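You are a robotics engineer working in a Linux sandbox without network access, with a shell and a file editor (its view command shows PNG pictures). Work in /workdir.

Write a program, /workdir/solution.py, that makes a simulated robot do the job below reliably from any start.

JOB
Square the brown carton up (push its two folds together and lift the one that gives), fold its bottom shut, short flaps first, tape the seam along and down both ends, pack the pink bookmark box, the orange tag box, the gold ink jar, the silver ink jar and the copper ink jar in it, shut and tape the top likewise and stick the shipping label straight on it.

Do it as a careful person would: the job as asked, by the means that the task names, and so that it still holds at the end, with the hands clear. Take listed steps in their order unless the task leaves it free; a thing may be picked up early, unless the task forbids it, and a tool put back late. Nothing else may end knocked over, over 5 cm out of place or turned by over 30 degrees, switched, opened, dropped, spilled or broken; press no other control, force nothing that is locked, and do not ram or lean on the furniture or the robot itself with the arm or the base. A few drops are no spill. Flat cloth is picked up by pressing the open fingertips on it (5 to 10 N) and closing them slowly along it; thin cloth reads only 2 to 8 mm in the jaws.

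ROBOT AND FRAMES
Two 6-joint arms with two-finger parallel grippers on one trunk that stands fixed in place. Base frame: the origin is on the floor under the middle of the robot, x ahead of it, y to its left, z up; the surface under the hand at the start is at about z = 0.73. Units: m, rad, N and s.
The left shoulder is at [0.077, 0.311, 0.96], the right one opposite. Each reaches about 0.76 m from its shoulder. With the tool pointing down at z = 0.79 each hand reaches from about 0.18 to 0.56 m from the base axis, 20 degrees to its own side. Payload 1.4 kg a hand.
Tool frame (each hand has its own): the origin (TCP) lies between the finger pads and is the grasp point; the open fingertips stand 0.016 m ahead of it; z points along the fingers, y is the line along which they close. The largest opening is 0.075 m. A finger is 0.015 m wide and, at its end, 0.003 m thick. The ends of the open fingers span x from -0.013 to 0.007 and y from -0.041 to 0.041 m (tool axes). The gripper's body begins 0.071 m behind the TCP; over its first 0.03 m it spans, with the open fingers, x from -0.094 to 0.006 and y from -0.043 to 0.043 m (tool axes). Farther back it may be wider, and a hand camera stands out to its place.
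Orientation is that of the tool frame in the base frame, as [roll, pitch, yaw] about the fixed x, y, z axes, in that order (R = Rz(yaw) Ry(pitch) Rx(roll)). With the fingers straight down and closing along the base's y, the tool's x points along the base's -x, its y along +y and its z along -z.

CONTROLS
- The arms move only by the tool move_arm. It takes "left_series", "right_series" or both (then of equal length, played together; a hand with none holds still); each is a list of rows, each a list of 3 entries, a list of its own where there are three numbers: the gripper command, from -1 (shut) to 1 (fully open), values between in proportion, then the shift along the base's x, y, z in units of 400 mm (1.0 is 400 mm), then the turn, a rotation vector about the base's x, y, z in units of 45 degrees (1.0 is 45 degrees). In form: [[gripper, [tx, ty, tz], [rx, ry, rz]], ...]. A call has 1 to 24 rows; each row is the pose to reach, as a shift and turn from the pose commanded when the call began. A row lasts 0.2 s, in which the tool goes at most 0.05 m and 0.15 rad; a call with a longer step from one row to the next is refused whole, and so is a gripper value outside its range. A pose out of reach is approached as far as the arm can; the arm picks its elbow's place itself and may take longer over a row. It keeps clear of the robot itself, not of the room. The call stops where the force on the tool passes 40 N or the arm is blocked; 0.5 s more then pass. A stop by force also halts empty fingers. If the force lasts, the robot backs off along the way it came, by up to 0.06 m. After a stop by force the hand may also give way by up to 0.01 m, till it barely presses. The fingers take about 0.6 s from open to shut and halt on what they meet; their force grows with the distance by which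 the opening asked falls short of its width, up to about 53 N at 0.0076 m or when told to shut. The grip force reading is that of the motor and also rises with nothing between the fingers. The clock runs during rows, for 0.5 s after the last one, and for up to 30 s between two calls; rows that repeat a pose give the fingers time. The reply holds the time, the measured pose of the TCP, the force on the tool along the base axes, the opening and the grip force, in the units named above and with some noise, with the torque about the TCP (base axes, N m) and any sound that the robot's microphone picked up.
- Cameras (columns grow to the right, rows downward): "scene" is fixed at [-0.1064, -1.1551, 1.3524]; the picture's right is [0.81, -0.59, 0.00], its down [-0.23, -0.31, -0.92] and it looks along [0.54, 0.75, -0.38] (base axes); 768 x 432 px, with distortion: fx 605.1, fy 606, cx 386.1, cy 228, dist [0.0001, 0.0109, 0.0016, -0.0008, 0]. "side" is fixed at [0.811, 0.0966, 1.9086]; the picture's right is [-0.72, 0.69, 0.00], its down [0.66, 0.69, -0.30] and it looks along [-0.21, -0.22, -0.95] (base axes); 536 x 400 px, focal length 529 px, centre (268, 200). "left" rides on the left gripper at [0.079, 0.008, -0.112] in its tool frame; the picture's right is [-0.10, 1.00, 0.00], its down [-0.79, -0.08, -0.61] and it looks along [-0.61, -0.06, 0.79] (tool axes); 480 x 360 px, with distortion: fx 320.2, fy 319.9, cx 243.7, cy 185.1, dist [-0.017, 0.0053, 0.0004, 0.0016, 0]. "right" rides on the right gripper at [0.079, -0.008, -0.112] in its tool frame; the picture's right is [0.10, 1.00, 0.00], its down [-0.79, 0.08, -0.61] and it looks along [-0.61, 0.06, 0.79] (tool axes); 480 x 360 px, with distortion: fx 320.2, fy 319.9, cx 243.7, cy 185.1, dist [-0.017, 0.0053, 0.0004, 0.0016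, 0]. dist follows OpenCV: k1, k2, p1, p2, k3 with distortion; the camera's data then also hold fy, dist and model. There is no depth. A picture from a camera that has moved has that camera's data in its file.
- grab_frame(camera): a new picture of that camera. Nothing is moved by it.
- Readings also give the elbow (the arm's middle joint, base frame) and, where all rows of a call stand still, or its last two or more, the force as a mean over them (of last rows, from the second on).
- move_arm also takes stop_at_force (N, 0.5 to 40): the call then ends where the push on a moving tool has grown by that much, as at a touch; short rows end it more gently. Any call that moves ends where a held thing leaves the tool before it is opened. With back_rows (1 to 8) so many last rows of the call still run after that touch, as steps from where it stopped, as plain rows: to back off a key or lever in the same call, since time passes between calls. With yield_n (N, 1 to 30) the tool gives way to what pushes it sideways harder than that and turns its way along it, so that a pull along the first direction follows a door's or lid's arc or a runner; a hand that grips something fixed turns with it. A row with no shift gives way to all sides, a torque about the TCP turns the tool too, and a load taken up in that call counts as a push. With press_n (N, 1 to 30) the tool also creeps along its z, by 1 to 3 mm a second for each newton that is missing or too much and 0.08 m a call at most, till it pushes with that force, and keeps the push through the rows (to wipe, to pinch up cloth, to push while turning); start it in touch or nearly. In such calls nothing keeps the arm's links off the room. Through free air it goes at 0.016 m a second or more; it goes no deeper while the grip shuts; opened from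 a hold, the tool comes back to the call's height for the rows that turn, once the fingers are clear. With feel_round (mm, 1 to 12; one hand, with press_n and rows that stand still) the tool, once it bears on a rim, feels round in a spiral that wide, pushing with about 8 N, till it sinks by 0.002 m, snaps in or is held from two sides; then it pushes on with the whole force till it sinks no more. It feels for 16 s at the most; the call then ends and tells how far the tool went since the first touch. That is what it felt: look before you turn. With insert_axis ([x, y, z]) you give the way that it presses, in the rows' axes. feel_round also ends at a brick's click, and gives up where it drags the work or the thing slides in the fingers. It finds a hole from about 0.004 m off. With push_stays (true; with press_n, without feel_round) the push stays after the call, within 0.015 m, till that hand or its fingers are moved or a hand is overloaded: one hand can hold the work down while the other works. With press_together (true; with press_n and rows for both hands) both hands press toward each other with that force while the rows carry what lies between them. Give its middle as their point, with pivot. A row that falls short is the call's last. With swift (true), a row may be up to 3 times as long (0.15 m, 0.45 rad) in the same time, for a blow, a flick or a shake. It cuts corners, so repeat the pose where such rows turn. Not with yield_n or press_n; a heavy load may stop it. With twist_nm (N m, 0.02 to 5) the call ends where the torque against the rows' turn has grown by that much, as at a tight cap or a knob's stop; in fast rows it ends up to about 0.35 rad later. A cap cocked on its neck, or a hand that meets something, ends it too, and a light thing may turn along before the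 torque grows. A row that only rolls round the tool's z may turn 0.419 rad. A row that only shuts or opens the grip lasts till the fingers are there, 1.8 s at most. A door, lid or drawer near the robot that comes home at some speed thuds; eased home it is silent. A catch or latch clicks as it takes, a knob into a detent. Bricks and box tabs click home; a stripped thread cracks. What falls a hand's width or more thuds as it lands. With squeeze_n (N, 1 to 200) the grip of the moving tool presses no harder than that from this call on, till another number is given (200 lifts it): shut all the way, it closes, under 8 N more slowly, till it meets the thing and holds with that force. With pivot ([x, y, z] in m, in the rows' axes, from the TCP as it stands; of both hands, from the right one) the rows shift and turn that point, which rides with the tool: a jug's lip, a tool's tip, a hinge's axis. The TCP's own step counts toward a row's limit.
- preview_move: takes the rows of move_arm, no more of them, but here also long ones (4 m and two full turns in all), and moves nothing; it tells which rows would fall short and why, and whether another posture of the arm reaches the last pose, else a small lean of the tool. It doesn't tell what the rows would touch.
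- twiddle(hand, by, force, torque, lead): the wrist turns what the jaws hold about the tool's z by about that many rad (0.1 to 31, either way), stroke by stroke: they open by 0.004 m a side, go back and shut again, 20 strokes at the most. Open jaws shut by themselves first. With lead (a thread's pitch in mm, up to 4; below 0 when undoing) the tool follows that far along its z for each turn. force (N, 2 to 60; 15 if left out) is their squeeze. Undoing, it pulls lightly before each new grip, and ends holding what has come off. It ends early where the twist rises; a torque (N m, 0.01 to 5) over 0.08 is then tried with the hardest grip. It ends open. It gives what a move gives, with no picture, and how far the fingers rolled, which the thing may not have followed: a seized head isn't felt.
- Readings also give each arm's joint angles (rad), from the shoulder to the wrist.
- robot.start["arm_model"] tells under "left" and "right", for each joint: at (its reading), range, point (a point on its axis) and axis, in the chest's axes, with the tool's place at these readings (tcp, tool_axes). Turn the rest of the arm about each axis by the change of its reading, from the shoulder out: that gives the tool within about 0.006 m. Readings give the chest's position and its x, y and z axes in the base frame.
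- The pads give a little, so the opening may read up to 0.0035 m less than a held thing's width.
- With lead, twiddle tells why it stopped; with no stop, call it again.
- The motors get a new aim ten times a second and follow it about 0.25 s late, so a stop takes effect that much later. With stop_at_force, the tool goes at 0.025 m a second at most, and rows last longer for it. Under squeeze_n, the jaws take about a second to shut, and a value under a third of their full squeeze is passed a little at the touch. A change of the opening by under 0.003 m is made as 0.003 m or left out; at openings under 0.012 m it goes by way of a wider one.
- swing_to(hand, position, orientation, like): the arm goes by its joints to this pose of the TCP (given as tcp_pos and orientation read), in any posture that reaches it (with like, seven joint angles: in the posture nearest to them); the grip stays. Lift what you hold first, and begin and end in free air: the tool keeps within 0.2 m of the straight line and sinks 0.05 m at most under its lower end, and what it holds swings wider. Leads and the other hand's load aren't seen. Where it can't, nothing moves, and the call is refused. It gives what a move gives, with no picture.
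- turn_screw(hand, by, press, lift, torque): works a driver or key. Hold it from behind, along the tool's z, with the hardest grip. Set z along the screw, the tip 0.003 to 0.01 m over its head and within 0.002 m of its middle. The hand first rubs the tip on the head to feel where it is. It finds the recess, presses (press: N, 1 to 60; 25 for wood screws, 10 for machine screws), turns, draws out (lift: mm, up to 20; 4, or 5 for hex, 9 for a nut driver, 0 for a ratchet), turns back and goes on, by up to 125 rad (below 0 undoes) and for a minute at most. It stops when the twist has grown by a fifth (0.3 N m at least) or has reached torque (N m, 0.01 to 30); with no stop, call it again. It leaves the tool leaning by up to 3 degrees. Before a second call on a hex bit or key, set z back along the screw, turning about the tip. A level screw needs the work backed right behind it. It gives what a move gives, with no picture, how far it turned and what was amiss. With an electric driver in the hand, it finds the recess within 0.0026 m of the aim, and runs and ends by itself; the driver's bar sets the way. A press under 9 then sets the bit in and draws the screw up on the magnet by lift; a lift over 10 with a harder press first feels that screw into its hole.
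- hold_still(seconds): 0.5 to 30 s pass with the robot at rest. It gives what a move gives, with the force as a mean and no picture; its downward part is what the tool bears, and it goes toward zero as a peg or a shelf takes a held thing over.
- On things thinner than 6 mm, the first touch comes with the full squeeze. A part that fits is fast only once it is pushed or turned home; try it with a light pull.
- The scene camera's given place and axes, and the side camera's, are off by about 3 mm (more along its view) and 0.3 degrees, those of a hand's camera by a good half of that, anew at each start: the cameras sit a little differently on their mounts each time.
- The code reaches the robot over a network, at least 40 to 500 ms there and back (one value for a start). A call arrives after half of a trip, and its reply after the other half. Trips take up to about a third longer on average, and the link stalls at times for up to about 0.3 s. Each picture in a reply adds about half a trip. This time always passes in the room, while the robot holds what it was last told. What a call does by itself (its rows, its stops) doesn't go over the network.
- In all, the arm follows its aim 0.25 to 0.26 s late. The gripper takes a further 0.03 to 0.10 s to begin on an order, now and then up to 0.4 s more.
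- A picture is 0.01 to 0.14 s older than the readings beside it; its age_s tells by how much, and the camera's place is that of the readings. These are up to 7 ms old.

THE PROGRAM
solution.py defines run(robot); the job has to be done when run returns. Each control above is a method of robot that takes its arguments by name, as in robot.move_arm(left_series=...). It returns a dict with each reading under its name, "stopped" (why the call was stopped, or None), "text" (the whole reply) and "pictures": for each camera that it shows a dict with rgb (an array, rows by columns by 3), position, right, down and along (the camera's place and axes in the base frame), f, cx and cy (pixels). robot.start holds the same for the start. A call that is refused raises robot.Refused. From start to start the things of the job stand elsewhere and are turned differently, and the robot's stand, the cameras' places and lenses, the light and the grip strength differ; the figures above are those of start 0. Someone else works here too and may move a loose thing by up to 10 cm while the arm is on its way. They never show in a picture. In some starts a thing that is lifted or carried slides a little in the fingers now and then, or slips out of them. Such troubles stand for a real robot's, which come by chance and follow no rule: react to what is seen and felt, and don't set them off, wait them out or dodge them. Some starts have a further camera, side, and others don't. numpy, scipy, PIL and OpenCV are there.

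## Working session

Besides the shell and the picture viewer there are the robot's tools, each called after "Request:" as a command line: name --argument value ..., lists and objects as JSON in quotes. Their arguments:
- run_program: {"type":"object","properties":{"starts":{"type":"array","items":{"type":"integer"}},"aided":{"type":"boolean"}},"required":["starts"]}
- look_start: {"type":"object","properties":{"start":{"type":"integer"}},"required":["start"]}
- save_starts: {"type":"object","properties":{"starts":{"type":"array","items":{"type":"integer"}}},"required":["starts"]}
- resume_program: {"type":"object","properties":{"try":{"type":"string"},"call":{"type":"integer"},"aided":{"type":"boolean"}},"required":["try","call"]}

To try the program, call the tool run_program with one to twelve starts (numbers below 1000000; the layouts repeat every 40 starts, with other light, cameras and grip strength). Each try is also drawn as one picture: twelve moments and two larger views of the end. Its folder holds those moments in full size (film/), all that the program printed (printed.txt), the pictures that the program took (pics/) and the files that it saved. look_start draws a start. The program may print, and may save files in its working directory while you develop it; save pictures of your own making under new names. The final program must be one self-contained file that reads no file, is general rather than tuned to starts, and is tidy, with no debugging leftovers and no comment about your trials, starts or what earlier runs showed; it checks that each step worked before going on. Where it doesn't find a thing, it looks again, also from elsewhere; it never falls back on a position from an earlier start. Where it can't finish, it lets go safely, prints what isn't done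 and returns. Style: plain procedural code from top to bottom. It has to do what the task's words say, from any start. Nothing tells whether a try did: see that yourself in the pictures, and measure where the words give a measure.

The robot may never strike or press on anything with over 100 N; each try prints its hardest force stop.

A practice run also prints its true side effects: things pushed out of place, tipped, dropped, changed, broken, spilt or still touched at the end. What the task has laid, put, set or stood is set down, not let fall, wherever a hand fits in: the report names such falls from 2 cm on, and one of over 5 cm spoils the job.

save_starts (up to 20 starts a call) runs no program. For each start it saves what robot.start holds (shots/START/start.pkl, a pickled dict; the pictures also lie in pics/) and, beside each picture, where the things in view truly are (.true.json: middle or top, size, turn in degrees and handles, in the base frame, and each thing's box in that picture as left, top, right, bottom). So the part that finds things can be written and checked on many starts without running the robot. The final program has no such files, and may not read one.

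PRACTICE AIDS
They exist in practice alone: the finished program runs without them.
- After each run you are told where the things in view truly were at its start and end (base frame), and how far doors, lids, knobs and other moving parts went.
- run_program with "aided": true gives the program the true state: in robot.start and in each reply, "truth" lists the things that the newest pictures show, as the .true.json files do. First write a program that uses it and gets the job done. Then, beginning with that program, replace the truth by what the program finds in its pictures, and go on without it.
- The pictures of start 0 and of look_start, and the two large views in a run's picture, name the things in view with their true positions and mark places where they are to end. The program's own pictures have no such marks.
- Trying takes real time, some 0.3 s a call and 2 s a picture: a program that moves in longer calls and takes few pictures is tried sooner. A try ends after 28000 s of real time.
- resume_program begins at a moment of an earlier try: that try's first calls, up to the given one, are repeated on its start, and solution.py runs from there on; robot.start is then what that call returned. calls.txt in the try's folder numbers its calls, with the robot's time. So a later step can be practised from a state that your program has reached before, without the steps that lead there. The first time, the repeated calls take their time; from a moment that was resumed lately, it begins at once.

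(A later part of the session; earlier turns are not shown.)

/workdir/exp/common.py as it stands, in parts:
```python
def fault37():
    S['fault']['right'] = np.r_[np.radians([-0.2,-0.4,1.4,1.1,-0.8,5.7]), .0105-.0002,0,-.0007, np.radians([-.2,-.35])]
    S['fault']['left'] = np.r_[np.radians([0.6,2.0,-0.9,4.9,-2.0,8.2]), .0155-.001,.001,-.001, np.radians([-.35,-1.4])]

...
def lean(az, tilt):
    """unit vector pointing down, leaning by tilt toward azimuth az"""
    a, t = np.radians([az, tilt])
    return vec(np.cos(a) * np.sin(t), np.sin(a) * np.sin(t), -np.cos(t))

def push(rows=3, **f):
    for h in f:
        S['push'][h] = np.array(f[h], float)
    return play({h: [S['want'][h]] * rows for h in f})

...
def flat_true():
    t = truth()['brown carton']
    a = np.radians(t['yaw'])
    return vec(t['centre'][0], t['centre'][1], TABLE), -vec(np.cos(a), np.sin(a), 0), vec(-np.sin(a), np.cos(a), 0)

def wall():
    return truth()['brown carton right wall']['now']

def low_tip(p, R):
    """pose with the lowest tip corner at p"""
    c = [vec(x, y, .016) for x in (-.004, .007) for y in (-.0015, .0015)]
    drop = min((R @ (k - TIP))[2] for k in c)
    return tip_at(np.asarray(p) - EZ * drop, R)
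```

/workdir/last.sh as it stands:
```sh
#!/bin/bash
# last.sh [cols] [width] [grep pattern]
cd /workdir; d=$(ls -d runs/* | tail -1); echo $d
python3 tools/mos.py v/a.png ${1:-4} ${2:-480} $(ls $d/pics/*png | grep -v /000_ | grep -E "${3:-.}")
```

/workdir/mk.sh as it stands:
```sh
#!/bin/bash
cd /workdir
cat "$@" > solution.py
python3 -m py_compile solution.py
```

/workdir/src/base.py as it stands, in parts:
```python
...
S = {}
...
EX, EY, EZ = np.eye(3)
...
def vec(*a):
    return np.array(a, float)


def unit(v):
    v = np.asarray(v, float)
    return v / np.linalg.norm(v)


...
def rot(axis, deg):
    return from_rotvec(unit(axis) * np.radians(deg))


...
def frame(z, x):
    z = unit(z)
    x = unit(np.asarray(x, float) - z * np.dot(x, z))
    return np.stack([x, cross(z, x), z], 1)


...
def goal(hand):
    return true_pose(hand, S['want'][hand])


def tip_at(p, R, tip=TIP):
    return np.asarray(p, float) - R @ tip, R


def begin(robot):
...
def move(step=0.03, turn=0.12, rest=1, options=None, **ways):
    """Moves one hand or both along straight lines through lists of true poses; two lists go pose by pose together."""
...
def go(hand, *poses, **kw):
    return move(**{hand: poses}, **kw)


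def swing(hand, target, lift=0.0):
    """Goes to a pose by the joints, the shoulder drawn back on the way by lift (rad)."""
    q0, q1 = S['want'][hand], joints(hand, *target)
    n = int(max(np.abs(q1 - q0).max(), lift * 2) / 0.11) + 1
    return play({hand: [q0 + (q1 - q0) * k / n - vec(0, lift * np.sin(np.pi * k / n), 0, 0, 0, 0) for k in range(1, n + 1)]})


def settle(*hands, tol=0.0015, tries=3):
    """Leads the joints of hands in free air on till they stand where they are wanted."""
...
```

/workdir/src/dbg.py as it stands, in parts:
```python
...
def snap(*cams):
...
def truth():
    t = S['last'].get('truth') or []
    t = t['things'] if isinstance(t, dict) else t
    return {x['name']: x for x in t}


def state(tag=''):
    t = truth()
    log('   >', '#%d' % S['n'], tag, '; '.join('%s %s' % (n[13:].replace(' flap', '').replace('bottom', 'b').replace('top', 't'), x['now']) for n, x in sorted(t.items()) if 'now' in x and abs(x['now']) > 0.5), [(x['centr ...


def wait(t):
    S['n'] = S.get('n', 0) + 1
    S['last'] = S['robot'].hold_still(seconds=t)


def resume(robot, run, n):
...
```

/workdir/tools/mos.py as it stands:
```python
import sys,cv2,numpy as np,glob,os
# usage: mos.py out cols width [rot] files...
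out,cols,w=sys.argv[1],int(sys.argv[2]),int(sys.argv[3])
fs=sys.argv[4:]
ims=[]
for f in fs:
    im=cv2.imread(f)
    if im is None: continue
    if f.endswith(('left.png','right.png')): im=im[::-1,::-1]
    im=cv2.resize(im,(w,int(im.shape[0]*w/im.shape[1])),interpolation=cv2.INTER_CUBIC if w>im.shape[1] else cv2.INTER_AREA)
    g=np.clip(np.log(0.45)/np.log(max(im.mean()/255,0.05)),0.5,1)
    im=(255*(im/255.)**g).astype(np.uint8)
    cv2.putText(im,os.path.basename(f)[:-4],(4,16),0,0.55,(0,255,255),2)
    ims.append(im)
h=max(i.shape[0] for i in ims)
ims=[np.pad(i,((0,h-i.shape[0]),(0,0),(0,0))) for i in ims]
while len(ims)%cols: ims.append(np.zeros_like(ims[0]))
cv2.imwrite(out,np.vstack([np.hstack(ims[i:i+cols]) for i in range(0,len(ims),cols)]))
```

Request:
run_program --starts '[37]' --aided true

```text
start 37: the program crashed; ended at 253 s after 213 calls; force stops 0; side effects: order tray was pushed out of place; shirt basket was pushed out of place; picture: runs/022_start37/film.png
truly, at the start (base frame, m): brown carton middle [0.46, -0.155, 0.732], turned -90.0 degrees; pink bookmark box middle [0.385, 0.105, 0.746], turned -90.0 degrees; brown carton inside top [0.415, -0.155, 0.808], turned -90.0 degrees; orange tag box middle [0.47, 0.105, 0.75], turned -90.0 degrees; gold ink jar middle [0.548, 0.169, 0.754], turned -90.0 degrees; silver ink jar middle [0.548, 0.105, 0.754], turned -90.0 degrees; copper ink jar middle [0.548, 0.041, 0.754], turned -90.0 degrees; shipping label middle [0.677, 0.04, 0.805], turned -90.0 degrees; brown carton left bottom flap middle [0.375, -0.12, 0.738], turned to 0.0 degrees (shut 90.0, open 0.0); brown carton front bottom flap middle [0.371, -0.155, 0.732], turned to 0.0 degrees (shut 90.0, open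 0.0); brown carton left wall middle [0.46, -0.12, 0.738], turned to 2.0 degrees (shut 90.0, open 0.0); brown carton back bottom flap middle [0.371, -0.305, 0.741], turned to 0.0 degrees (shut 90.0, open 0.0); brown carton right bottom flap middle [0.375, -0.34, 0.734], turned to -0.0 degrees (shut 90.0, open 0.0); brown carton back wall middle [0.46, -0.305, 0.741], turned to 178.0 degrees (shut 90.0, open 0.0); brown carton left top flap middle [0.545, -0.12, 0.738], turned to 0.0 degrees (shut 90.0, open 0.0); brown carton right wall middle [0.46, -0.34, 0.734], turned to 2.0 degrees (shut 90.0, open 0.0)
truly, at the end (base frame, m): brown carton middle [0.443, 0.011, 0.732], turned -93.0 degrees; pink bookmark box middle [0.386, 0.208, 0.746], turned -93.0 degrees; brown carton inside top [0.399, 0.014, 0.808], turned -93.0 degrees; orange tag box middle [0.476, 0.195, 0.75], turned -92.0 degrees; gold ink jar middle [0.552, 0.259, 0.754], turned -96.0 degrees; silver ink jar middle [0.549, 0.198, 0.754], turned -93.0 degrees; copper ink jar middle [0.547, 0.138, 0.754], turned -92.0 degrees; shipping label middle [0.677, 0.04, 0.805], turned -90.0 degrees; brown carton left wall middle [0.445, 0.046, 0.738], turned to 2.0 degrees (shut 90.0, open 0.0); brown carton front top flap middle [0.532, 0.007, 0.732], turned to 0.1 degrees (shut 90.0, open 0.0); brown carton left top flap middle [0.53, 0.042, 0.738], turned to 0.0 degrees (shut 90.0, open 0.0); brown carton front bottom flap middle [0.355, 0.016, 0.732], turned to 0.2 degrees (shut 90.0, open 0.0); brown carton left bottom flap middle [0.36, 0.051, 0.738], turned to 0.0 degrees (shut 90.0, open 0.0); brown carton back wall middle [0.435, -0.138, 0.741], turned to 178.0 degrees (shut 90.0, open 0.0); brown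 carton back top flap middle [0.524, -0.143, 0.741], turned to 0.1 degrees (shut 90.0, open 0.0); brown carton back bottom flap middle [0.347, -0.134, 0.741], turned to 0.1 degrees (shut 90.0, open 0.0)
truly, parts that move: brown carton left bottom flap turns from 90 (shut) to 0 (open) degrees: 0 at the start, 0 to 0 on the way, 0 at the end; brown carton front bottom flap turns from 90 (shut) to 0 (open) degrees: 0 at the start, 0 to 0.2 on the way, 0.2 at the end; brown carton left wall turns from 90 (shut) to 0 (open) degrees: 2 at the start, 2 to 9.6 on the way, 2 at the end; brown carton back bottom flap turns from 90 (shut) to 0 (open) degrees: 0 at the start, 0 to 0.1 on the way, 0.1 at the end; brown carton right bottom flap turns from 90 (shut) to 0 (open) degrees: -0 at the start, -0 to -0 on the way, -0 at the end; brown carton back wall turns from 90 (shut) to 0 (open) degrees: 178 at the start, 170.4 to 178 on the way, 178 at the end; brown carton left top flap turns from 90 (shut) to 0 (open) degrees: 0 at the start, 0 to 0 on the way, 0 at the end; brown carton right wall turns from 90 (shut) to 0 (open) degrees: 2 at the start, 2 to 9.6 on the way, 2 at the end
Traceback (most recent call last):
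  File "solution.py", line 410, in run
    try: trial(*a)
         ~~~~~^^^^
  File "solution.py", line 399, in trial
    if wall() > 2.05:
       ~~~~^^
  File "solution.py", line 361, in wall
    return truth()['brown carton right wall']['now']
           ~~~~~~~^^^^^^^^^^^^^^^^^^^^^^^^^^^
KeyError: 'brown carton right wall'
```

```bash
cd /workdir; d=$(ls -d runs/* | tail -1); grep RESULT $d/log.txt | sed 's/np.float64//g'
```

```text
RESULT 20 0 -14 F 22 7.5 [(20.4), (-12.4)] {'left': (1.8), 'right': (-0.2)} {'left': (2.6), 'right': (13.7)} 19
RESULT 28 0 -14 F 24 7.7 [(27.9), (-13.1)] {'left': (2.1), 'right': (-3.9)} {'left': (2.8), 'right': (10.5)} 41
RESULT 36 0 -14 F 22 8.0 [(35.3), (-12.2)] {'left': (1.4), 'right': (-5.7)} {'left': (2.4), 'right': (9.4)} 62
RESULT 44 0 -14 F 26 7.1 [(44.2), (-13.1)] {'left': (0.4), 'right': (0.9)} {'left': (0.9), 'right': (13.4)} 85
RESULT 14 0 -14 F 22 7.5 [(15.4), (-13.5)] {'left': (2.0), 'right': (-3.6)} {'left': (2.7), 'right': (10.2)} 106
RESULT 20 55 -14 F none 2.0 [(19.6), (-12.1)] {'left': (2.2), 'right': (-2.5)} {'left': (3.7), 'right': (11.4)} 129
RESULT 14 55 -14 F 26 9.6 [(13.9), (-12.1)] {'left': (1.2), 'right': (-5.1)} {'left': (3.0), 'right': (13.7)} 152
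RESULT 26 55 -14 F slip 8 2.0 [(29.3), (-6.8)] {'left': (5.6), 'right': (-2.3)} {'left': (6.2), 'right': (1.7)} 166
RESULT 20 30 -14 F 20 3.5 [(20.6), (-12.4)] {'left': (-0.8), 'right': (-3.1)} {'left': (-0.6), 'right': (9.8)} 186
RESULT 28 30 -14 F slip 26 2.0 [(42.3), (11.4)] {'left': (0.1), 'right': (-0.5)} {'left': (24.6), 'right': (31.5)} 209
```

```bash
cd /workdir; cat > exp/s7.py <<'EOF'

def run(robot):
    begin(robot); fault37()
    S['grip'] = {'left': -1, 'right': -1}
    swing('left', tip_at([.44, -.02, .85], frame(lean(-45, 25), [-1, 0, 0])))
    swing('right', tip_at([.44, -.45, .82], frame(lean(90, 0), [0, 1, 0])))
    c, u, w = flat_true()
    A, C = c + .11 * u, c - .26 * u
    B = c - .11 * u + .0035 * EZ
    RL = rot(w, -20) @ rot(u, -5) @ frame(-EZ, -w)
    RR = rot(w, -14) @ frame(-EZ, u)
    face = vec(.007, 0, .016)
    move(left=[low_tip(A + .014 * u + .03 * EZ, RL)], right=[tip_at(C - .03 * u + .03 * EZ, RR, face)])
    move(left=[low_tip(A + .014 * u + .008 * EZ, RL)], right=[tip_at(C - .012 * u + .01 * EZ, RR, face)])
    settle('left', 'right', tries=2)
    move(left=[low_tip(A + .014 * u - .004 * EZ, RL)], right=[tip_at(C - .012 * u + .001 * EZ, RR, face)], step=.003)
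    push(left=-3 * EZ, rows=2)
    move(left=[low_tip(A + .002 * u - .002 * EZ, RL)], right=[tip_at(C + .001 * EZ, RR, face)], step=.003)
    push(left=-8 * u - 3 * EZ, right=6 * u, rows=3)
    go('right', tip_at(C + .024 * EZ, RR, face), step=.005)
    for F in np.arange(12, 33, 2):
        if not push(left=-F * u - (3 + F / 5) * EZ, right=F * u, rows=2): break
        if wall() > 4: break
    state('opened %d' % F)
    push(left=-6 * u - 4 * EZ, right=5 * u, rows=4)
    state('relaxed')
    def at(deg):
        a = np.radians(deg)
        return tip_at(B + .15 * (-np.cos(a) * u + np.sin(a) * EZ) - .008 * EZ - .002 * u, RR, face)
    go('right', at(15), at(20), at(25), step=.006); state('25')
    S['push']['right'] = 2 * u; S['push']['left'] = -3 * u - 4 * EZ
    for d in (35, 45, 60, 75):
        go('right', at(d - 5), at(d), step=.01); state(d)
    snap('scene')
    S['push']['right'] = 0 * u
    go('right', tip_at(at(75)[0] + RR @ face - .06 * u + .02 * EZ, RR, face), step=.01); state('released')
    wait(2); state('2s'); wait(10); state('12s')
    snap('scene', 'side')
EOF
./mk.sh src/base.py src/dbg.py exp/common.py exp/s7.py
```

```text
(no output)
```

Request:
run_program --starts '[37]' --aided true

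```text
start 37: the program ran to its end; ended at 53 s after 30 calls; force stops 0; side effects: carton is still touched; picture: runs/023_start37/film.png
truly, at the start (base frame, m): brown carton middle [0.46, -0.155, 0.732], turned -90.0 degrees; pink bookmark box middle [0.385, 0.105, 0.746], turned -90.0 degrees; brown carton inside top [0.415, -0.155, 0.808], turned -90.0 degrees; orange tag box middle [0.47, 0.105, 0.75], turned -90.0 degrees; gold ink jar middle [0.548, 0.169, 0.754], turned -90.0 degrees; silver ink jar middle [0.548, 0.105, 0.754], turned -90.0 degrees; copper ink jar middle [0.548, 0.041, 0.754], turned -90.0 degrees; shipping label middle [0.677, 0.04, 0.805], turned -90.0 degrees; brown carton left bottom flap middle [0.375, -0.12, 0.738], turned to 0.0 degrees (shut 90.0, open 0.0); brown carton front bottom flap middle [0.371, -0.155, 0.732], turned to 0.0 degrees (shut 90.0, open 0.0); brown carton left wall middle [0.46, -0.12, 0.738], turned to 2.0 degrees (shut 90.0, open 0.0); brown carton back bottom flap middle [0.371, -0.305, 0.741], turned to 0.0 degrees (shut 90.0, open 0.0); brown carton right bottom flap middle [0.375, -0.34, 0.734], turned to -0.0 degrees (shut 90.0, open 0.0); brown carton back wall middle [0.46, -0.305, 0.741], turned to 178.0 degrees (shut 90.0, open 0.0); brown carton left top flap middle [0.545, -0.12, 0.738], turned to 0.0 degrees (shut 90.0, open 0.0); brown carton right wall middle [0.46, -0.34, 0.734], turned to 2.0 degrees (shut 90.0, open 0.0)
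truly, at the end (base frame, m): brown carton middle [0.458, -0.162, 0.732], turned -91.0 degrees; pink bookmark box middle [0.385, 0.105, 0.746], turned -90.0 degrees; brown carton inside top [0.413, -0.161, 0.808], turned -91.0 degrees; orange tag box middle [0.47, 0.105, 0.75], turned -90.0 degrees; gold ink jar middle [0.548, 0.169, 0.754], turned -90.0 degrees; silver ink jar middle [0.548, 0.105, 0.754], turned -90.0 degrees; copper ink jar middle [0.548, 0.041, 0.754], turned -90.0 degrees; shipping label middle [0.677, 0.04, 0.805], turned -90.0 degrees; brown carton left wall middle [0.458, -0.123, 0.758], turned to 17.5 degrees (shut 90.0, open 0.0); brown carton left top flap middle [0.543, -0.124, 0.758], turned to 0.0 degrees (shut 90.0, open 0.0); brown carton left bottom flap middle [0.373, -0.122, 0.758], turned to 0.0 degrees (shut 90.0, open 0.0); brown carton front top flap middle [0.547, -0.163, 0.732], turned to 0.0 degrees (shut 90.0, open 0.0); order tray middle [0.465, 0.105, 0.735], turned -90.0 degrees; brown carton front bottom flap middle [0.369, -0.161, 0.732], turned to 0.0 degrees (shut 90.0, open 0.0); brown carton back wall middle [0.456, -0.305, 0.781], turned to 162.5 degrees (shut 90.0, open 0.0); brown carton right wall middle [0.456, -0.344, 0.754], turned to 17.5 degrees (shut 90.0, open 0.0)
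truly, parts that move: brown carton left bottom flap turns from 90 (shut) to 0 (open) degrees: 0 at the start, 0 to 0 on the way, 0 at the end; brown carton front bottom flap turns from 90 (shut) to 0 (open) degrees: 0 at the start, 0 to 0 on the way, 0 at the end; brown carton left wall turns from 90 (shut) to 0 (open) degrees: 2 at the start, 2 to 66.8 on the way, 17.5 at the end; brown carton back bottom flap turns from 90 (shut) to 0 (open) degrees: 0 at the start, 0 to 0 on the way, 0 at the end; brown carton right bottom flap turns from 90 (shut) to 0 (open) degrees: -0 at the start, -0 to -0 on the way, -0 at the end; brown carton back wall turns from 90 (shut) to 0 (open) degrees: 178 at the start, 113.2 to 178 on the way, 162.5 at the end; brown carton left top flap turns from 90 (shut) to 0 (open) degrees: 0 at the start, 0 to 0 on the way, 0 at the end; brown carton right wall turns from 90 (shut) to 0 (open) degrees: 2 at the start, 2 to 66.8 on the way, 17.5 at the end
```

```bash
cd /workdir; d=$(ls -d runs/* | tail -1); grep -v '^     !' $d/log.txt | tail -32 | cut -c1-220; ./last.sh 2 768
```

```text
  #12 t21 l [ 0.459 -0.047  0.732] e [-1. -4.  3.] dq [-0.1  0.2 -1.   0.9 -0.7 -0.6] F [-1. 14.  8.] w0 
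  #12 t21 r [ 0.456 -0.414  0.753] e [-4.  6. -3.] dq [ 0.6  0.6 -0.3  1.4  0.2  0.7] F [ -0. -11.  -1.] w0 
  #13 t22 l [ 0.459 -0.047  0.732] e [-1. -4.  3.] dq [-0.2  0.2 -1.   0.9 -0.7 -0.7] F [-0. 15.  9.] w0 
  #13 t22 r [ 0.456 -0.414  0.754] e [-3.  7. -2.] dq [ 0.7  0.5 -0.4  1.6  0.3  0.8] F [ -1. -12.  -2.] w0 
  #14 t23 l [ 0.459 -0.048  0.733] e [-1. -5.  3.] dq [-0.2  0.2 -1.1  0.8 -0.7 -0.6] F [-2. 19.  7.] w0 
  #14 t23 r [ 0.456 -0.413  0.755] e [-3.  8. -0.] dq [ 0.7  0.4 -0.6  2.   0.4  0.8] F [  1. -14.  -0.] w0 
  #15 t24 l [ 0.459 -0.049  0.733] e [-1. -5.  3.] dq [-0.3  0.4 -1.4  1.  -0.8 -0.7] F [-5. 22.  9.] w0 
  #15 t24 r [ 0.457 -0.412  0.755] e [-3.  9. -1.] dq [ 0.8  0.4 -0.6  2.   0.5  1. ] F [ -0. -15.  -1.] w0 
  #16 t25 l [ 0.459 -0.049  0.733] e [-1. -6.  4.] dq [-0.3  0.3 -1.3  0.9 -0.8 -0.8] F [-4. 23.  9.] w0 
  #16 t25 r [ 0.457 -0.411  0.755] e [-3.  9. -0.] dq [ 0.9  0.3 -0.6  2.1  0.5  1.2] F [ -0. -18.   0.] w0 
  #17 t26 l [ 0.459 -0.05   0.733] e [-1. -7.  4.] dq [-0.4  0.3 -1.4  0.8 -0.8 -0.8] F [-3. 24.  8.] w0 
  #17 t26 r [ 0.457 -0.41   0.757] e [-3. 10.  1.] dq [ 1.   0.2 -0.7  2.4  0.6  1.2] F [  1. -19.   1.] w0 
  #18 t27 l [ 0.459 -0.051  0.733] e [-1. -8.  4.] dq [-0.5  0.5 -1.7  0.9 -0.9 -0.8] F [-0. 24.  9.] w0 
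  #18 t27 r [ 0.457 -0.408  0.758] e [-3. 13.  2.] dq [ 1.1  0.  -0.7  2.7  1.2  1.2] F [  0. -20.   0.] w0 
   > #18 opened 24 back wall 168.0; left wall 12.0; right wall 12.0 [([0.458, -0.152, 0.732], -91.0, 0)]
  #19 t28 l [ 0.459 -0.044  0.732] e [-1. -1.  3.] dq [ 0.1  0.4 -1.3  1.5 -0.6 -0.4] F [-3.  8.  6.] w0 
  #19 t28 r [ 0.458 -0.416  0.76 ] e [-2.  5.  4.] dq [ 0.5 -0.2 -0.9  2.3  0.2  1. ] F [-1. -4. -0.] w0 
   > #19 relaxed back wall 170.6; left wall 9.4; right wall 9.4 [([0.458, -0.153, 0.734], -90.0, 1)]
  #20 t31 r [ 0.461 -0.411  0.788] e [ 1. -2. -2.] dq [-0.2  0.7 -0.6  0.3 -0.2  0.5] F [-0. -7. -1.] w0 
   > #20 25 back wall 172.6; left wall 7.4; right wall 7.4 [([0.459, -0.152, 0.744], -90.0, 6)]
  #21 t32 r [ 0.463 -0.407  0.812] e [  3. -11.  -2.] dq [-0.6  0.6 -0.6 -0.8 -1.9  0.3] F [ 0. -4. -1.] w0 
   > #21 35 back wall 172.8; left wall 7.2; right wall 7.2 [([0.46, -0.151, 0.751], -90.0, 10)]
  #22 t34 r [ 0.465 -0.4    0.835] e [  5. -21.   2.] dq [-1.2  0.2 -0.8 -1.  -3.6  0.4] F [ 1. -6. -0.] w0 
   > #22 45 back wall 173.0; left wall 7.0; right wall 7.0 [([0.461, -0.15, 0.759], -89.0, 14)]
  #23 t35 r [ 0.471 -0.388  0.866] e [ 11. -38.   9.] dq [-2.1 -0.3 -1.2 -2.  -7.2  0.7] F [ -1. -10.   2.] w0 
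   > #23 60 back wall 173.0; left wall 7.0; right wall 7.0 [([0.463, -0.147, 0.768], -88.0, 19)]
  #24 t37 r [ 0.47  -0.324  0.885] e [  9. -11.  13.] dq [ 0.3 -1.2 -1.1 -0.5 -4.1  0.3] F [ 1. -3.  2.] w0 
   > #24 75 back wall 113.9; left wall 66.1; right wall 66.1 [([0.463, -0.155, 0.741], -88.0, 4)]
  #26 t39 r [ 0.458 -0.374  0.899] e [-2. -2.  7.] dq [ 0.1 -1.2  0.1  0.4 -1.1  0.1] F [-4.  2. -2.] w0 
   > #26 released back wall 162.6; left wall 17.4; right wall 17.4 [([0.458, -0.16, 0.732], -91.0, 0)]
   > #27 2s back wall 162.5; left wall 17.5; right wall 17.5 [([0.458, -0.161, 0.732], -91.0, 0)]
   > #28 12s back wall 162.5; left wall 17.5; right wall 17.5 [([0.458, -0.162, 0.732], -91.0, 0)]
runs/023_start37
```

```bash
cd /workdir; cat > exp/s8.py <<'EOF'

def ang():
    t = truth()
    for n, s, o in (('right', 1, 0), ('left', 1, 0), ('back', -1, 180)):
        if 'brown carton %s wall' % n in t: return o + s * t['brown carton %s wall' % n]['now']

def run(robot):
    resume(robot, '023_start37', 26); S['last'] = robot.start; S['n'] = 28
    snap('scene')
    c, u, w = flat_true()
    A = c + .11 * u
    B = c - .11 * u + .0035 * EZ
    RR = rot(w, -14) @ frame(-EZ, u)
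    face = vec(.007, 0, .016)
    RL = rot(u, -45) @ frame(-EZ, u)
    S['push']['left'] = 0 * u
    p, R = goal('left')
    go('left', (p + .015 * u, R), (p + .015 * u + .1 * EZ, R))
    P = c - .117 * w - .01 * u
    go('left', tip_at(P - .05 * w + .1 * EZ, RL), tip_at(P - .03 * w + .025 * EZ, RL), tip_at(P + .01 * EZ, RL))
    go('left', tip_at(P - .002 * EZ, RL), step=.004)
    push(left=-10 * EZ)
    def at(deg, back=0):
        a = np.radians(deg)
        return tip_at(B + .15 * (-np.cos(a) * u + np.sin(a) * EZ) - .008 * EZ - (.002 + back) * u, RR, face)
    go('right', at(18, .06), at(18, .01)); 
    go('right', at(18), step=.004)
    S['push']['right'] = 3 * u
    go('right', at(18)); state('touch')
    go('right', *[at(d) for d in range(25, 91, 5)], step=.01); state(90)
    S['push']['right'] = 0 * u
    for d in (90, 105, 120, 135, 150):
        p, R = at(90)
        p = p + .15 * np.sin(np.radians(d - 90)) * u - .15 * (1 - np.cos(np.radians(d - 90))) * EZ
        go('right', (p, R), step=.015, rest=3); state('pushed %d' % d)
        if d == 120: snap('scene')
        go('right', at(90), at(75, .01), at(60, .02), step=.015); state('released')
        a0 = ang()
        go('right', at(max(60, min(a0, 90))), at(90), step=.015)
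    snap('scene')
EOF
./mk.sh src/base.py src/dbg.py exp/common.py exp/s8.py
```

```text
(no output)
```

Request:
resume_program --try "023_start37" --call 28 --aided true

```text
start 37: the program ran to its end; ended at 118 s after 28 calls; force stops 0; side effects: none; picture: runs/024_start37/film.png
truly, at the start (base frame, m): brown carton middle [0.46, -0.155, 0.732], turned -90.0 degrees; pink bookmark box middle [0.385, 0.105, 0.746], turned -90.0 degrees; brown carton inside top [0.415, -0.155, 0.808], turned -90.0 degrees; orange tag box middle [0.47, 0.105, 0.75], turned -90.0 degrees; gold ink jar middle [0.548, 0.169, 0.754], turned -90.0 degrees; silver ink jar middle [0.548, 0.105, 0.754], turned -90.0 degrees; copper ink jar middle [0.548, 0.041, 0.754], turned -90.0 degrees; shipping label middle [0.677, 0.04, 0.805], turned -90.0 degrees; brown carton left bottom flap middle [0.375, -0.12, 0.738], turned to 0.0 degrees (shut 90.0, open 0.0); brown carton front bottom flap middle [0.371, -0.155, 0.732], turned to 0.0 degrees (shut 90.0, open 0.0); brown carton left wall middle [0.46, -0.12, 0.738], turned to 2.0 degrees (shut 90.0, open 0.0); brown carton back bottom flap middle [0.371, -0.305, 0.741], turned to 0.0 degrees (shut 90.0, open 0.0); brown carton right bottom flap middle [0.375, -0.34, 0.734], turned to -0.0 degrees (shut 90.0, open 0.0); brown carton back wall middle [0.46, -0.305, 0.741], turned to 178.0 degrees (shut 90.0, open 0.0); brown carton left top flap middle [0.545, -0.12, 0.738], turned to 0.0 degrees (shut 90.0, open 0.0); brown carton right wall middle [0.46, -0.34, 0.734], turned to 2.0 degrees (shut 90.0, open 0.0)
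truly, at the end (base frame, m): brown carton middle [0.458, -0.146, 0.732], turned -91.0 degrees; pink bookmark box middle [0.385, 0.105, 0.746], turned -90.0 degrees; brown carton inside top [0.413, -0.145, 0.808], turned -91.0 degrees; orange tag box middle [0.47, 0.105, 0.75], turned -90.0 degrees; gold ink jar middle [0.548, 0.169, 0.754], turned -90.0 degrees; silver ink jar middle [0.548, 0.105, 0.754], turned -90.0 degrees; copper ink jar middle [0.548, 0.041, 0.754], turned -90.0 degrees; shipping label middle [0.677, 0.04, 0.805], turned -90.0 degrees; brown carton front bottom flap middle [0.369, -0.144, 0.732], turned to 0.0 degrees (shut 90.0, open 0.0); brown carton left bottom flap middle [0.374, -0.104, 0.761], turned to 0.0 degrees (shut 90.0, open 0.0); brown carton back wall middle [0.454, -0.287, 0.786], turned to 160.6 degrees (shut 90.0, open 0.0); brown carton back bottom flap middle [0.365, -0.285, 0.786], turned to 0.0 degrees (shut 90.0, open 0.0); brown carton back top flap middle [0.543, -0.289, 0.786], turned to 0.0 degrees (shut 90.0, open 0.0); brown carton right wall middle [0.453, -0.327, 0.757], turned to 19.5 degrees (shut 90.0, open 0.0); brown carton left wall middle [0.459, -0.106, 0.761], turned to 19.5 degrees (shut 90.0, open 0.0); brown carton right bottom flap middle [0.368, -0.325, 0.757], turned to -0.1 degrees (shut 90.0, open 0.0)
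truly, parts that move: brown carton left bottom flap turns from 90 (shut) to 0 (open) degrees: 0 at the start, 0 to 0 on the way, 0 at the end; brown carton front bottom flap turns from 90 (shut) to 0 (open) degrees: 0 at the start, 0 to 0 on the way, 0 at the end; brown carton left wall turns from 90 (shut) to 0 (open) degrees: 2 at the start, 2 to 66.8 on the way, 19.5 at the end; brown carton back bottom flap turns from 90 (shut) to 0 (open) degrees: 0 at the start, 0 to 0 on the way, 0 at the end; brown carton right bottom flap turns from 90 (shut) to 0 (open) degrees: -0 at the start, -0.1 to -0 on the way, -0.1 at the end; brown carton back wall turns from 90 (shut) to 0 (open) degrees: 178 at the start, 113.2 to 178 on the way, 160.6 at the end; brown carton left top flap turns from 90 (shut) to 0 (open) degrees: 0 at the start, 0 to 0 on the way, 0 at the end; brown carton right wall turns from 90 (shut) to 0 (open) degrees: 2 at the start, 2 to 66.8 on the way, 19.5 at the end
```

```bash
cd /workdir; d=$(ls -d runs/* | tail -1); grep -B1 '   >' $d/log.txt | grep -v '^--' | cut -c1-170; ./last.sh 2 768
```

```text
  #37 t70 r [ 0.452 -0.415  0.768] e [-1.  7. -5.] dq [ 0.7  0.4  0.8 -0.6  0.7  0.4] F [ 3. -2. -1.] w0 
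   > #37 touch back wall 162.6; left wall 17.4; right wall 17.4 [([0.458, -0.153, 0.732], -90.0, 0)]
  #39 t77 r [ 0.455 -0.27   0.873] e [-1. 10. -4.] dq [ 0.6  0.4  0.3 -0.3  1.8  0.2] F [-2. -1. -2.] w0 
   > #39 90 back wall 160.6; left wall 19.5; right wall 19.5 [([0.458, -0.146, 0.732], -91.0, 0)]
  #40 t78 r [ 0.453 -0.276  0.873] e [-3.  4. -4.] dq [0.5 0.4 0.4 0.1 0.2 0.3] F [-1.  0. -1.] w0 
   > #40 pushed 90 back wall 160.6; left wall 19.5; right wall 19.5 [([0.458, -0.146, 0.732], -91.0, 0)]
  #41 t81 r [ 0.454 -0.376  0.856] e [-0. -1. -1.] dq [ 0.   0.   0.1 -0.1 -0.4 -0.2] F [1. 0. 1.] w0 
   > #41 released back wall 160.6; right wall 19.5 [([0.458, -0.146, 0.732], -91.0, 0)]
  #43 t85 r [ 0.452 -0.241  0.872] e [-4.  0. -0.] dq [ 0.3 -0.4  0.7  0.2 -0.3  0.3] F [-4. -2. -1.] w0 
   > #43 pushed 105 back wall 160.6; left wall 19.5; right wall 19.5 [([0.458, -0.146, 0.732], -91.0, 0)]
  #44 t88 r [ 0.455 -0.376  0.857] e [ 0. -1. -0.] dq [ 0.1 -0.1  0.2 -0.3 -0.5 -0.2] F [0. 0. 1.] w0 
   > #44 released back wall 160.6; right wall 19.5 [([0.458, -0.146, 0.732], -91.0, 0)]
  #46 t92 r [ 0.454 -0.203  0.857] e [-3.  2.  0.] dq [ 0.1 -0.3  0.3  0.3  0.6  0.4] F [-4. -1.  0.] w0 
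   > #46 pushed 120 back wall 160.6; left wall 19.5 [([0.458, -0.146, 0.732], -91.0, 0)]
  #48 t96 r [ 0.454 -0.376  0.856] e [-1. -1. -1.] dq [-0.  -0.1  0.5 -0.5 -0.3 -0.1] F [-0.  2.  1.] w0 
   > #48 released back wall 160.6; left wall 19.5; right wall 19.5 [([0.458, -0.146, 0.732], -91.0, 0)]
  #50 t101 r [ 0.458 -0.171  0.834] e [-0.  2.  1.] dq [ 0.2 -0.3  0.3 -0.4  0.4  0.5] F [-4. -1.  0.] w0 
   > #50 pushed 135 back wall 160.6; left wall 19.5 [([0.458, -0.146, 0.732], -91.0, 0)]
  #51 t105 r [ 0.454 -0.375  0.856] e [-0.  0. -1.] dq [ 0.2 -0.2  0.5 -0.5 -0.3  0. ] F [0. 0. 1.] w0 
   > #51 released back wall 160.6; left wall 19.5; right wall 19.5 [([0.458, -0.146, 0.732], -91.0, 0)]
  #53 t111 r [ 0.457 -0.147  0.801] e [-2.  3. -1.] dq [ 0.2 -0.6  1.2 -1.2  0.6  0.4] F [-5. -1.  1.] w0 
   > #53 pushed 150 back wall 160.6; left wall 19.5 [([0.458, -0.146, 0.732], -91.0, 0)]
  #54 t115 r [ 0.454 -0.376  0.858] e [-1. -1.  1.] dq [ 0.1 -0.3  0.3 -0.2 -0.4 -0.3] F [1. 0. 1.] w0 
   > #54 released back wall 160.6; left wall 19.5; right wall 19.5 [([0.458, -0.146, 0.732], -91.0, 0)]
runs/024_start37
```

View /workdir/v/a.png

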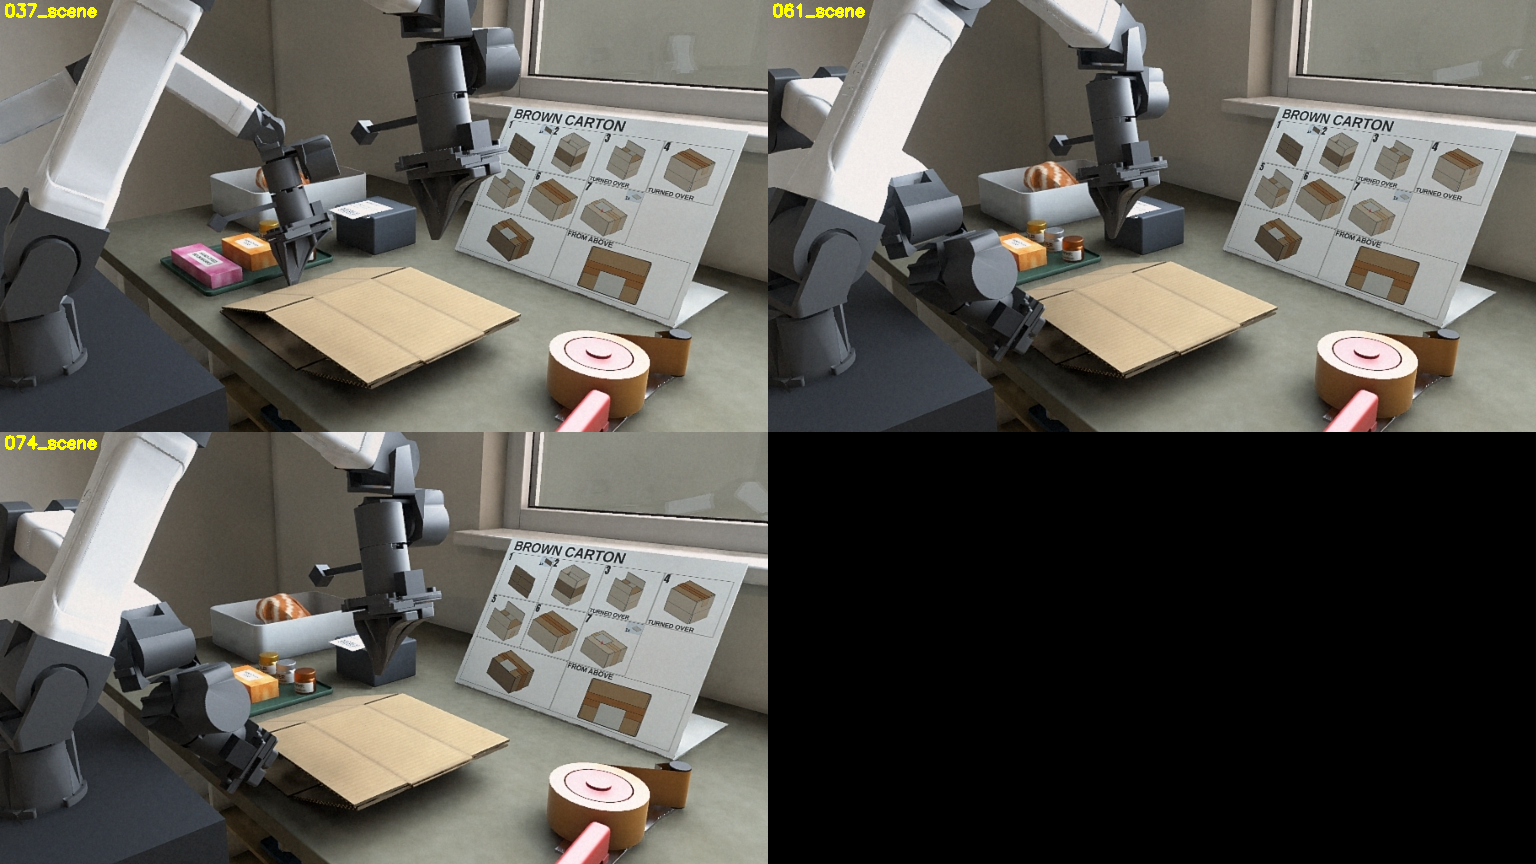

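```bash
cd /workdir; cat >> exp/common.py <<'EOF'

def ang():
    t = truth()
    for n, s, o in (('right', 1, 0), ('left', 1, 0), ('back', -1, 180)):
        if 'brown carton %s wall' % n in t: return o + s * t['brown carton %s wall' % n]['now']
EOF
cat > exp/s9.py <<'EOF'

def run(robot):
    begin(robot); fault37()
    S['grip'] = {'left': -1, 'right': -1}
    swing('left', tip_at([.44, -.02, .85], frame(lean(-45, 25), [-1, 0, 0])))
    swing('right', tip_at([.44, -.45, .82], frame(lean(90, 0), [0, 1, 0])))
    c, u, w = flat_true()
    A, C = c + .11 * u, c - .26 * u
    RL = rot(w, -20) @ rot(u, -5) @ frame(-EZ, -w)
    RR = rot(w, -14) @ frame(-EZ, u)
    face = vec(.007, 0, .016)
    move(left=[low_tip(A + .014 * u + .03 * EZ, RL)], right=[tip_at(C - .03 * u + .03 * EZ, RR, face)])
    move(left=[low_tip(A + .014 * u + .008 * EZ, RL)], right=[tip_at(C - .012 * u + .01 * EZ, RR, face)])
    settle('left', 'right', tries=2)
    move(left=[low_tip(A + .014 * u - .004 * EZ, RL)], right=[tip_at(C - .012 * u + .001 * EZ, RR, face)], step=.003)
    push(left=-3 * EZ, rows=2)
    move(left=[low_tip(A + .002 * u - .002 * EZ, RL)], right=[tip_at(C + .001 * EZ, RR, face)], step=.003)
    push(left=-8 * u - 3 * EZ, right=6 * u, rows=3)
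    go('right', tip_at(C + .024 * EZ, RR, face), step=.005)
    for F in np.arange(12, 33, 3):
        if not push(left=-F * u - (3 + F / 5) * EZ, right=F * u, rows=2): break
        if ang() > 4: break
    state('opened %d' % F)
    def at(deg, back=0):
        a = np.radians(deg)
        t = np.clip((deg - 30) / 60, 0, 1)
        A1 = A - .11 * t * u
        R1 = rot(w, -np.clip(deg - 50, 0, 42)) @ RL
        R2 = rot(w, -np.clip((deg - 50) / 4, 0, 16)) @ RR
        up = np.clip((deg - 70) / 20, 0, 1) * .014
        return dict(left=[low_tip(A1 + .002 * u + (up - .002) * EZ, R1)], right=[tip_at(A1 - .22 * u + .15 * (-np.cos(a) * u + np.sin(a) * EZ) - .002 * EZ - (.003 + back) * u, R2, face)])
    def to(deg, M, back=0):
        a = np.radians(deg)
        d = (.22 + .15 * np.cos(a)) * u - .15 * np.sin(a) * EZ
        F = min(16, M * np.linalg.norm(d) / (.033 * np.sin(a))) * unit(d)
        S['push']['right'], S['push']['left'] = F, -(F @ u) * u - (3 * EZ if deg < 70 else 0)
        move(**at(deg, back), step=.01, rest=0)
    for d in (15, 20, 25, 35, 45, 60, 75, 90):
        to(d, .3); state(d)
    for top in (90, 105, 120, 135):
        for d in range(90, top + 1, 15): to(d, .3)
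        wait(1); state('pushed %d' % top)
        if top == 120: snap('scene')
        d = top
        while d > 30 and ang() < d + 8:
            d -= 10; to(d, 0)
        wait(1); state('released')
        for d in range(d + 10, 90, 15): to(d, .3)
    snap('scene')
EOF
./mk.sh src/base.py src/dbg.py exp/common.py exp/s9.py
```

```text
(no output)
```

Request:
run_program --starts '[37]' --aided true

```text
start 37: the program ran to its end; ended at 102 s after 79 calls; force stops 7, the hardest at 40 N; side effects: carton back is still touched; picture: runs/025_start37/film.png
truly, at the start (base frame, m): brown carton middle [0.46, -0.155, 0.732], turned -90.0 degrees; pink bookmark box middle [0.385, 0.105, 0.746], turned -90.0 degrees; brown carton inside top [0.415, -0.155, 0.808], turned -90.0 degrees; orange tag box middle [0.47, 0.105, 0.75], turned -90.0 degrees; gold ink jar middle [0.548, 0.169, 0.754], turned -90.0 degrees; silver ink jar middle [0.548, 0.105, 0.754], turned -90.0 degrees; copper ink jar middle [0.548, 0.041, 0.754], turned -90.0 degrees; shipping label middle [0.677, 0.04, 0.805], turned -90.0 degrees; brown carton left bottom flap middle [0.375, -0.12, 0.738], turned to 0.0 degrees (shut 90.0, open 0.0); brown carton front bottom flap middle [0.371, -0.155, 0.732], turned to 0.0 degrees (shut 90.0, open 0.0); brown carton left wall middle [0.46, -0.12, 0.738], turned to 2.0 degrees (shut 90.0, open 0.0); brown carton back bottom flap middle [0.371, -0.305, 0.741], turned to 0.0 degrees (shut 90.0, open 0.0); brown carton right bottom flap middle [0.375, -0.34, 0.734], turned to -0.0 degrees (shut 90.0, open 0.0); brown carton back wall middle [0.46, -0.305, 0.741], turned to 178.0 degrees (shut 90.0, open 0.0); brown carton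 left top flap middle [0.545, -0.12, 0.738], turned to 0.0 degrees (shut 90.0, open 0.0); brown carton right wall middle [0.46, -0.34, 0.734], turned to 2.0 degrees (shut 90.0, open 0.0)
truly, at the end (base frame, m): brown carton middle [0.457, -0.276, 0.732], turned -89.0 degrees; pink bookmark box middle [0.385, 0.105, 0.746], turned -90.0 degrees; brown carton inside top [0.413, -0.277, 0.808], turned -89.0 degrees; orange tag box middle [0.47, 0.105, 0.75], turned -90.0 degrees; gold ink jar middle [0.548, 0.169, 0.754], turned -90.0 degrees; silver ink jar middle [0.548, 0.105, 0.754], turned -90.0 degrees; copper ink jar middle [0.559, 0.056, 0.753], turned 165.0 degrees; shipping label middle [0.677, 0.04, 0.805], turned -90.0 degrees; brown carton left wall middle [0.454, -0.157, 0.808], turned to 95.2 degrees (shut 90.0, open 0.0); brown carton right wall middle [0.46, -0.381, 0.809], turned to 95.2 degrees (shut 90.0, open 0.0); brown carton left top flap middle [0.539, -0.156, 0.808], turned to 1.3 degrees (shut 90.0, open 0.0); brown carton left bottom flap middle [0.369, -0.159, 0.808], turned to 0.0 degrees (shut 90.0, open 0.0); brown carton back wall middle [0.457, -0.262, 0.885], turned to 84.8 degrees (shut 90.0, open 0.0); brown carton right top flap middle [0.545, -0.378, 0.808], turned to -0.0 degrees (shut 90.0, open 0.0); brown carton right bottom flap middle [0.375, -0.383, 0.808], turned to -0.0 degrees (shut 90.0, open 0.0); brown carton back top flap middle [0.546, -0.26, 0.885], turned to 0.0 degrees (shut 90.0, open 0.0)
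truly, parts that move: brown carton left bottom flap turns from 90 (shut) to 0 (open) degrees: 0 at the start, 0 to 0 on the way, 0 at the end; brown carton front bottom flap turns from 90 (shut) to 0 (open) degrees: 0 at the start, 0 to 0 on the way, 0 at the end; brown carton left wall turns from 90 (shut) to 0 (open) degrees: 2 at the start, 2 to 135 on the way, 95.2 at the end; brown carton back bottom flap turns from 90 (shut) to 0 (open) degrees: 0 at the start, 0 to 0 on the way, 0 at the end; brown carton right bottom flap turns from 90 (shut) to 0 (open) degrees: -0 at the start, -0 to -0 on the way, -0 at the end; brown carton back wall turns from 90 (shut) to 0 (open) degrees: 178 at the start, 45 to 178 on the way, 84.8 at the end; brown carton left top flap turns from 90 (shut) to 0 (open) degrees: 0 at the start, 0 to 2 on the way, 1.3 at the end; brown carton right wall turns from 90 (shut) to 0 (open) degrees: 2 at the start, 2 to 135 on the way, 95.2 at the end
```

```bash
cd /workdir; d=$(ls -d runs/* | tail -1); grep -B2 '   >' $d/log.txt | grep -v '^--' | sed 's/dq \[[^]]*\]//' | cut -c1-150; ./last.sh 2 600
```

```text
  #16 t25 l [ 0.463 -0.052  0.733] e [ 3. -9.  4.]  F [-4. 26.  8.] w0 
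  #16 t25 r [ 0.456 -0.41   0.757] e [-4. 11.  1.]  F [ -0. -20.   0.] w0 
   > #16 opened 24 back wall 168.4; left wall 11.6; right wall 11.6 [([0.458, -0.154, 0.732], -91.0, 0)]
  #17 t26 l [ 0.464 -0.049  0.733] e [ 4. -6.  4.]  F [-3. 15.  6.] w0 
  #17 t26 r [ 0.454 -0.412  0.765] e [-6.  7. -3.]  F [  2. -10.  -2.] w0 
   > #17 15 back wall 166.0; left wall 14.0; right wall 14.0 [([0.458, -0.154, 0.732], -91.0, 0)]
  #18 t27 l [ 0.464 -0.047  0.733] e [ 4. -4.  4.]  F [-1. 11.  6.] w0 
  #18 t27 r [ 0.453 -0.412  0.776] e [-7.  3. -5.]  F [-1. -8. -2.] w0 
   > #18 20 back wall 166.0; left wall 14.0; right wall 14.0 [([0.458, -0.154, 0.735], -91.0, 2)]
  #19 t28 l [ 0.464 -0.046  0.733] e [ 4. -3.  4.]  F [-1. 10.  6.] w0 
  #19 t28 r [ 0.457 -0.41   0.789] e [-3. -0. -4.]  F [-0. -9. -1.] w0 
   > #19 25 back wall 166.0; left wall 14.0; right wall 14.0 [([0.459, -0.154, 0.739], -90.0, 4)]
  #20 t29 l [ 0.463 -0.046  0.732] e [4. 6. 3.]  F [-5. 10.  6.] w0 
  #20 t29 r [ 0.458 -0.408  0.811] e [-2. -2. -5.]  F [-1. -6. -2.] w0 
   > #20 35 back wall 170.6; left wall 9.4; right wall 9.4 [([0.459, -0.153, 0.75], -90.0, 9)]
  #21 t30 l [ 0.463 -0.047  0.732] e [ 4. 22.  3.]  F [-5. 12.  7.] w0 
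  #21 t30 r [ 0.454 -0.406  0.826] e [-6.  2. -9.]  F [-0. -4. -1.] w0 
   > #21 45 back wall 174.0; left wall 6.0; right wall 6.0 [([0.458, -0.152, 0.757], -91.0, 13)]
  #22 t32 l [ 0.465 -0.049  0.732] e [ 5. 47.  4.]  F [ 4. 12. 13.] w0 
  #22 t32 r [ 0.456 -0.399  0.852] e [-3.  4. -8.]  F [ 1. -3. -1.] w0 
   > #22 60 back wall 174.4; left wall 5.6; right wall 5.6 [([0.459, -0.15, 0.765], -91.0, 17)]
  #23 t33 l [ 0.472 -0.063  0.734] e [12. 60.  3.]  F [ 0. -0.  1.] w0 stopped in row 3 (left hand): the force on the tool passed its limit a
  #23 t33 r [ 0.457 -0.412  0.87 ] e [ -3. -17.  -5.]  F [-1. -2.  1.] w0 stopped in row 3 (left hand): the force on the tool passed its limit a
   > #23 75 back wall 175.0; left wall 5.0; right wall 5.0 [([0.464, -0.169, 0.768], -92.0, 19)]
  #24 t36 l [ 0.484 -0.088  0.732] e [24. 63. -9.]  F [-1. 20.  7.] w0 
  #24 t36 r [ 0.456 -0.418  0.884] e [ -3. -33.   3.]  F [ -0. -12.   3.] w0 
   > #24 90 back wall 174.4; left wall 5.5; right wall 5.5 [([0.475, -0.184, 0.772], -95.0, 22)]
  #25 t37 l [ 0.492 -0.093  0.734] e [31. 59. -8.]  F [0. 0. 0.] w0 stopped in row 1 (left hand): the force on the tool passed its limit a
  #25 t37 r [ 0.454 -0.408  0.884] e [ -6. -23.   3.]  F [ 0. -2. -0.] w0 stopped in row 1 (left hand): the force on the tool passed its limit a
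   > #26 pushed 90 back wall 137.8; left wall 42.2; right wall 42.2 [([0.476, -0.203, 0.748], -96.0, 8)]
  #32 t45 l [ 0.472 -0.054  0.733] e [ 11. -10.   4.]  F [ 6. -4.  2.] w0 
  #32 t45 r [ 0.463 -0.414  0.808] e [  3. -10.   4.]  F [ 1. -4.  2.] w0 
   > #33 released back wall 150.5; left wall 29.5; right wall 29.5 [([0.465, -0.169, 0.732], -90.0, 0)]
  #39 t56 l [ 0.49  -0.118  0.734] e [28. 34. -8.]  F [ 2. -2. -0.] w0 stopped in row 6 (left hand): the force on the tool passed its limit a
  #39 t56 r [ 0.457 -0.36   0.885] e [ -3. -15.   9.]  F [-1. -1. -0.] w0 stopped in row 6 (left hand): the force on the tool passed its limit a
   > #40 pushed 105 back wall 95.1; left wall 84.9; right wall 84.9 [([0.472, -0.228, 0.733], -97.0, 1)]
  #48 t67 l [ 0.461 -0.058  0.733] e [  1. -15.   4.]  F [ 5. -4.  2.] w0 
  #48 t67 r [ 0.468 -0.424  0.799] e [  7. -14.   6.]  F [ 0. -4.  4.] w0 
   > #49 released back wall 154.5; left wall 25.5; right wall 25.5 [([0.458, -0.174, 0.732], -88.0, 0)]
  #56 t77 l [ 0.46  -0.147  0.737] e [-0.  6. -6.]  F [ 1.  0. -1.] w0 
  #56 t77 r [ 0.459 -0.297  0.864] e [-1. 11.  3.]  F [-1.  0.  4.] w0 
   > #57 pushed 120 back wall 56.6; left wall 123.4; right wall 123.4 [([0.458, -0.258, 0.736], -89.0, 2)]
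  #63 t84 l [ 0.46  -0.129  0.735] e [ -0. -13.   6.]  F [-0. -2.  0.] w0 
  #63 t84 r [ 0.462 -0.405  0.882] e [ 1. -6. 11.]  F [-5. -0.  5.] w0 
   > #64 released back wall 98.0; left wall 82.0; right wall 82.0 [([0.457, -0.269, 0.732], -89.0, 0)]
  #69 t92 l [ 0.456 -0.147  0.734] e [-4.  5. -9.]  F [0. 3. 0.] w0 
  #69 t92 r [ 0.458 -0.286  0.842] e [-2. -8.  5.]  F [-1. -4.  6.] w0 
   > #70 pushed 135 back wall 45.0; left t 2.0; left wall 135.0; right wall 135.0 [([0.457, -0.278, 0.732], -89.0, 0)]
  #76 t100 l [ 0.459 -0.134  0.735] e [-1. -8.  2.]  F [ 0. -0. -1.] w0 
  #76 t100 r [ 0.459 -0.397  0.884] e [-1. -2.  9.]  F [-7.  1.  4.] w0 
   > #77 released back wall 90.2; left t 1.3; left wall 89.8; right wall 89.8 [([0.456, -0.279, 0.732], -89.0, 0)]
runs/025_start37
```

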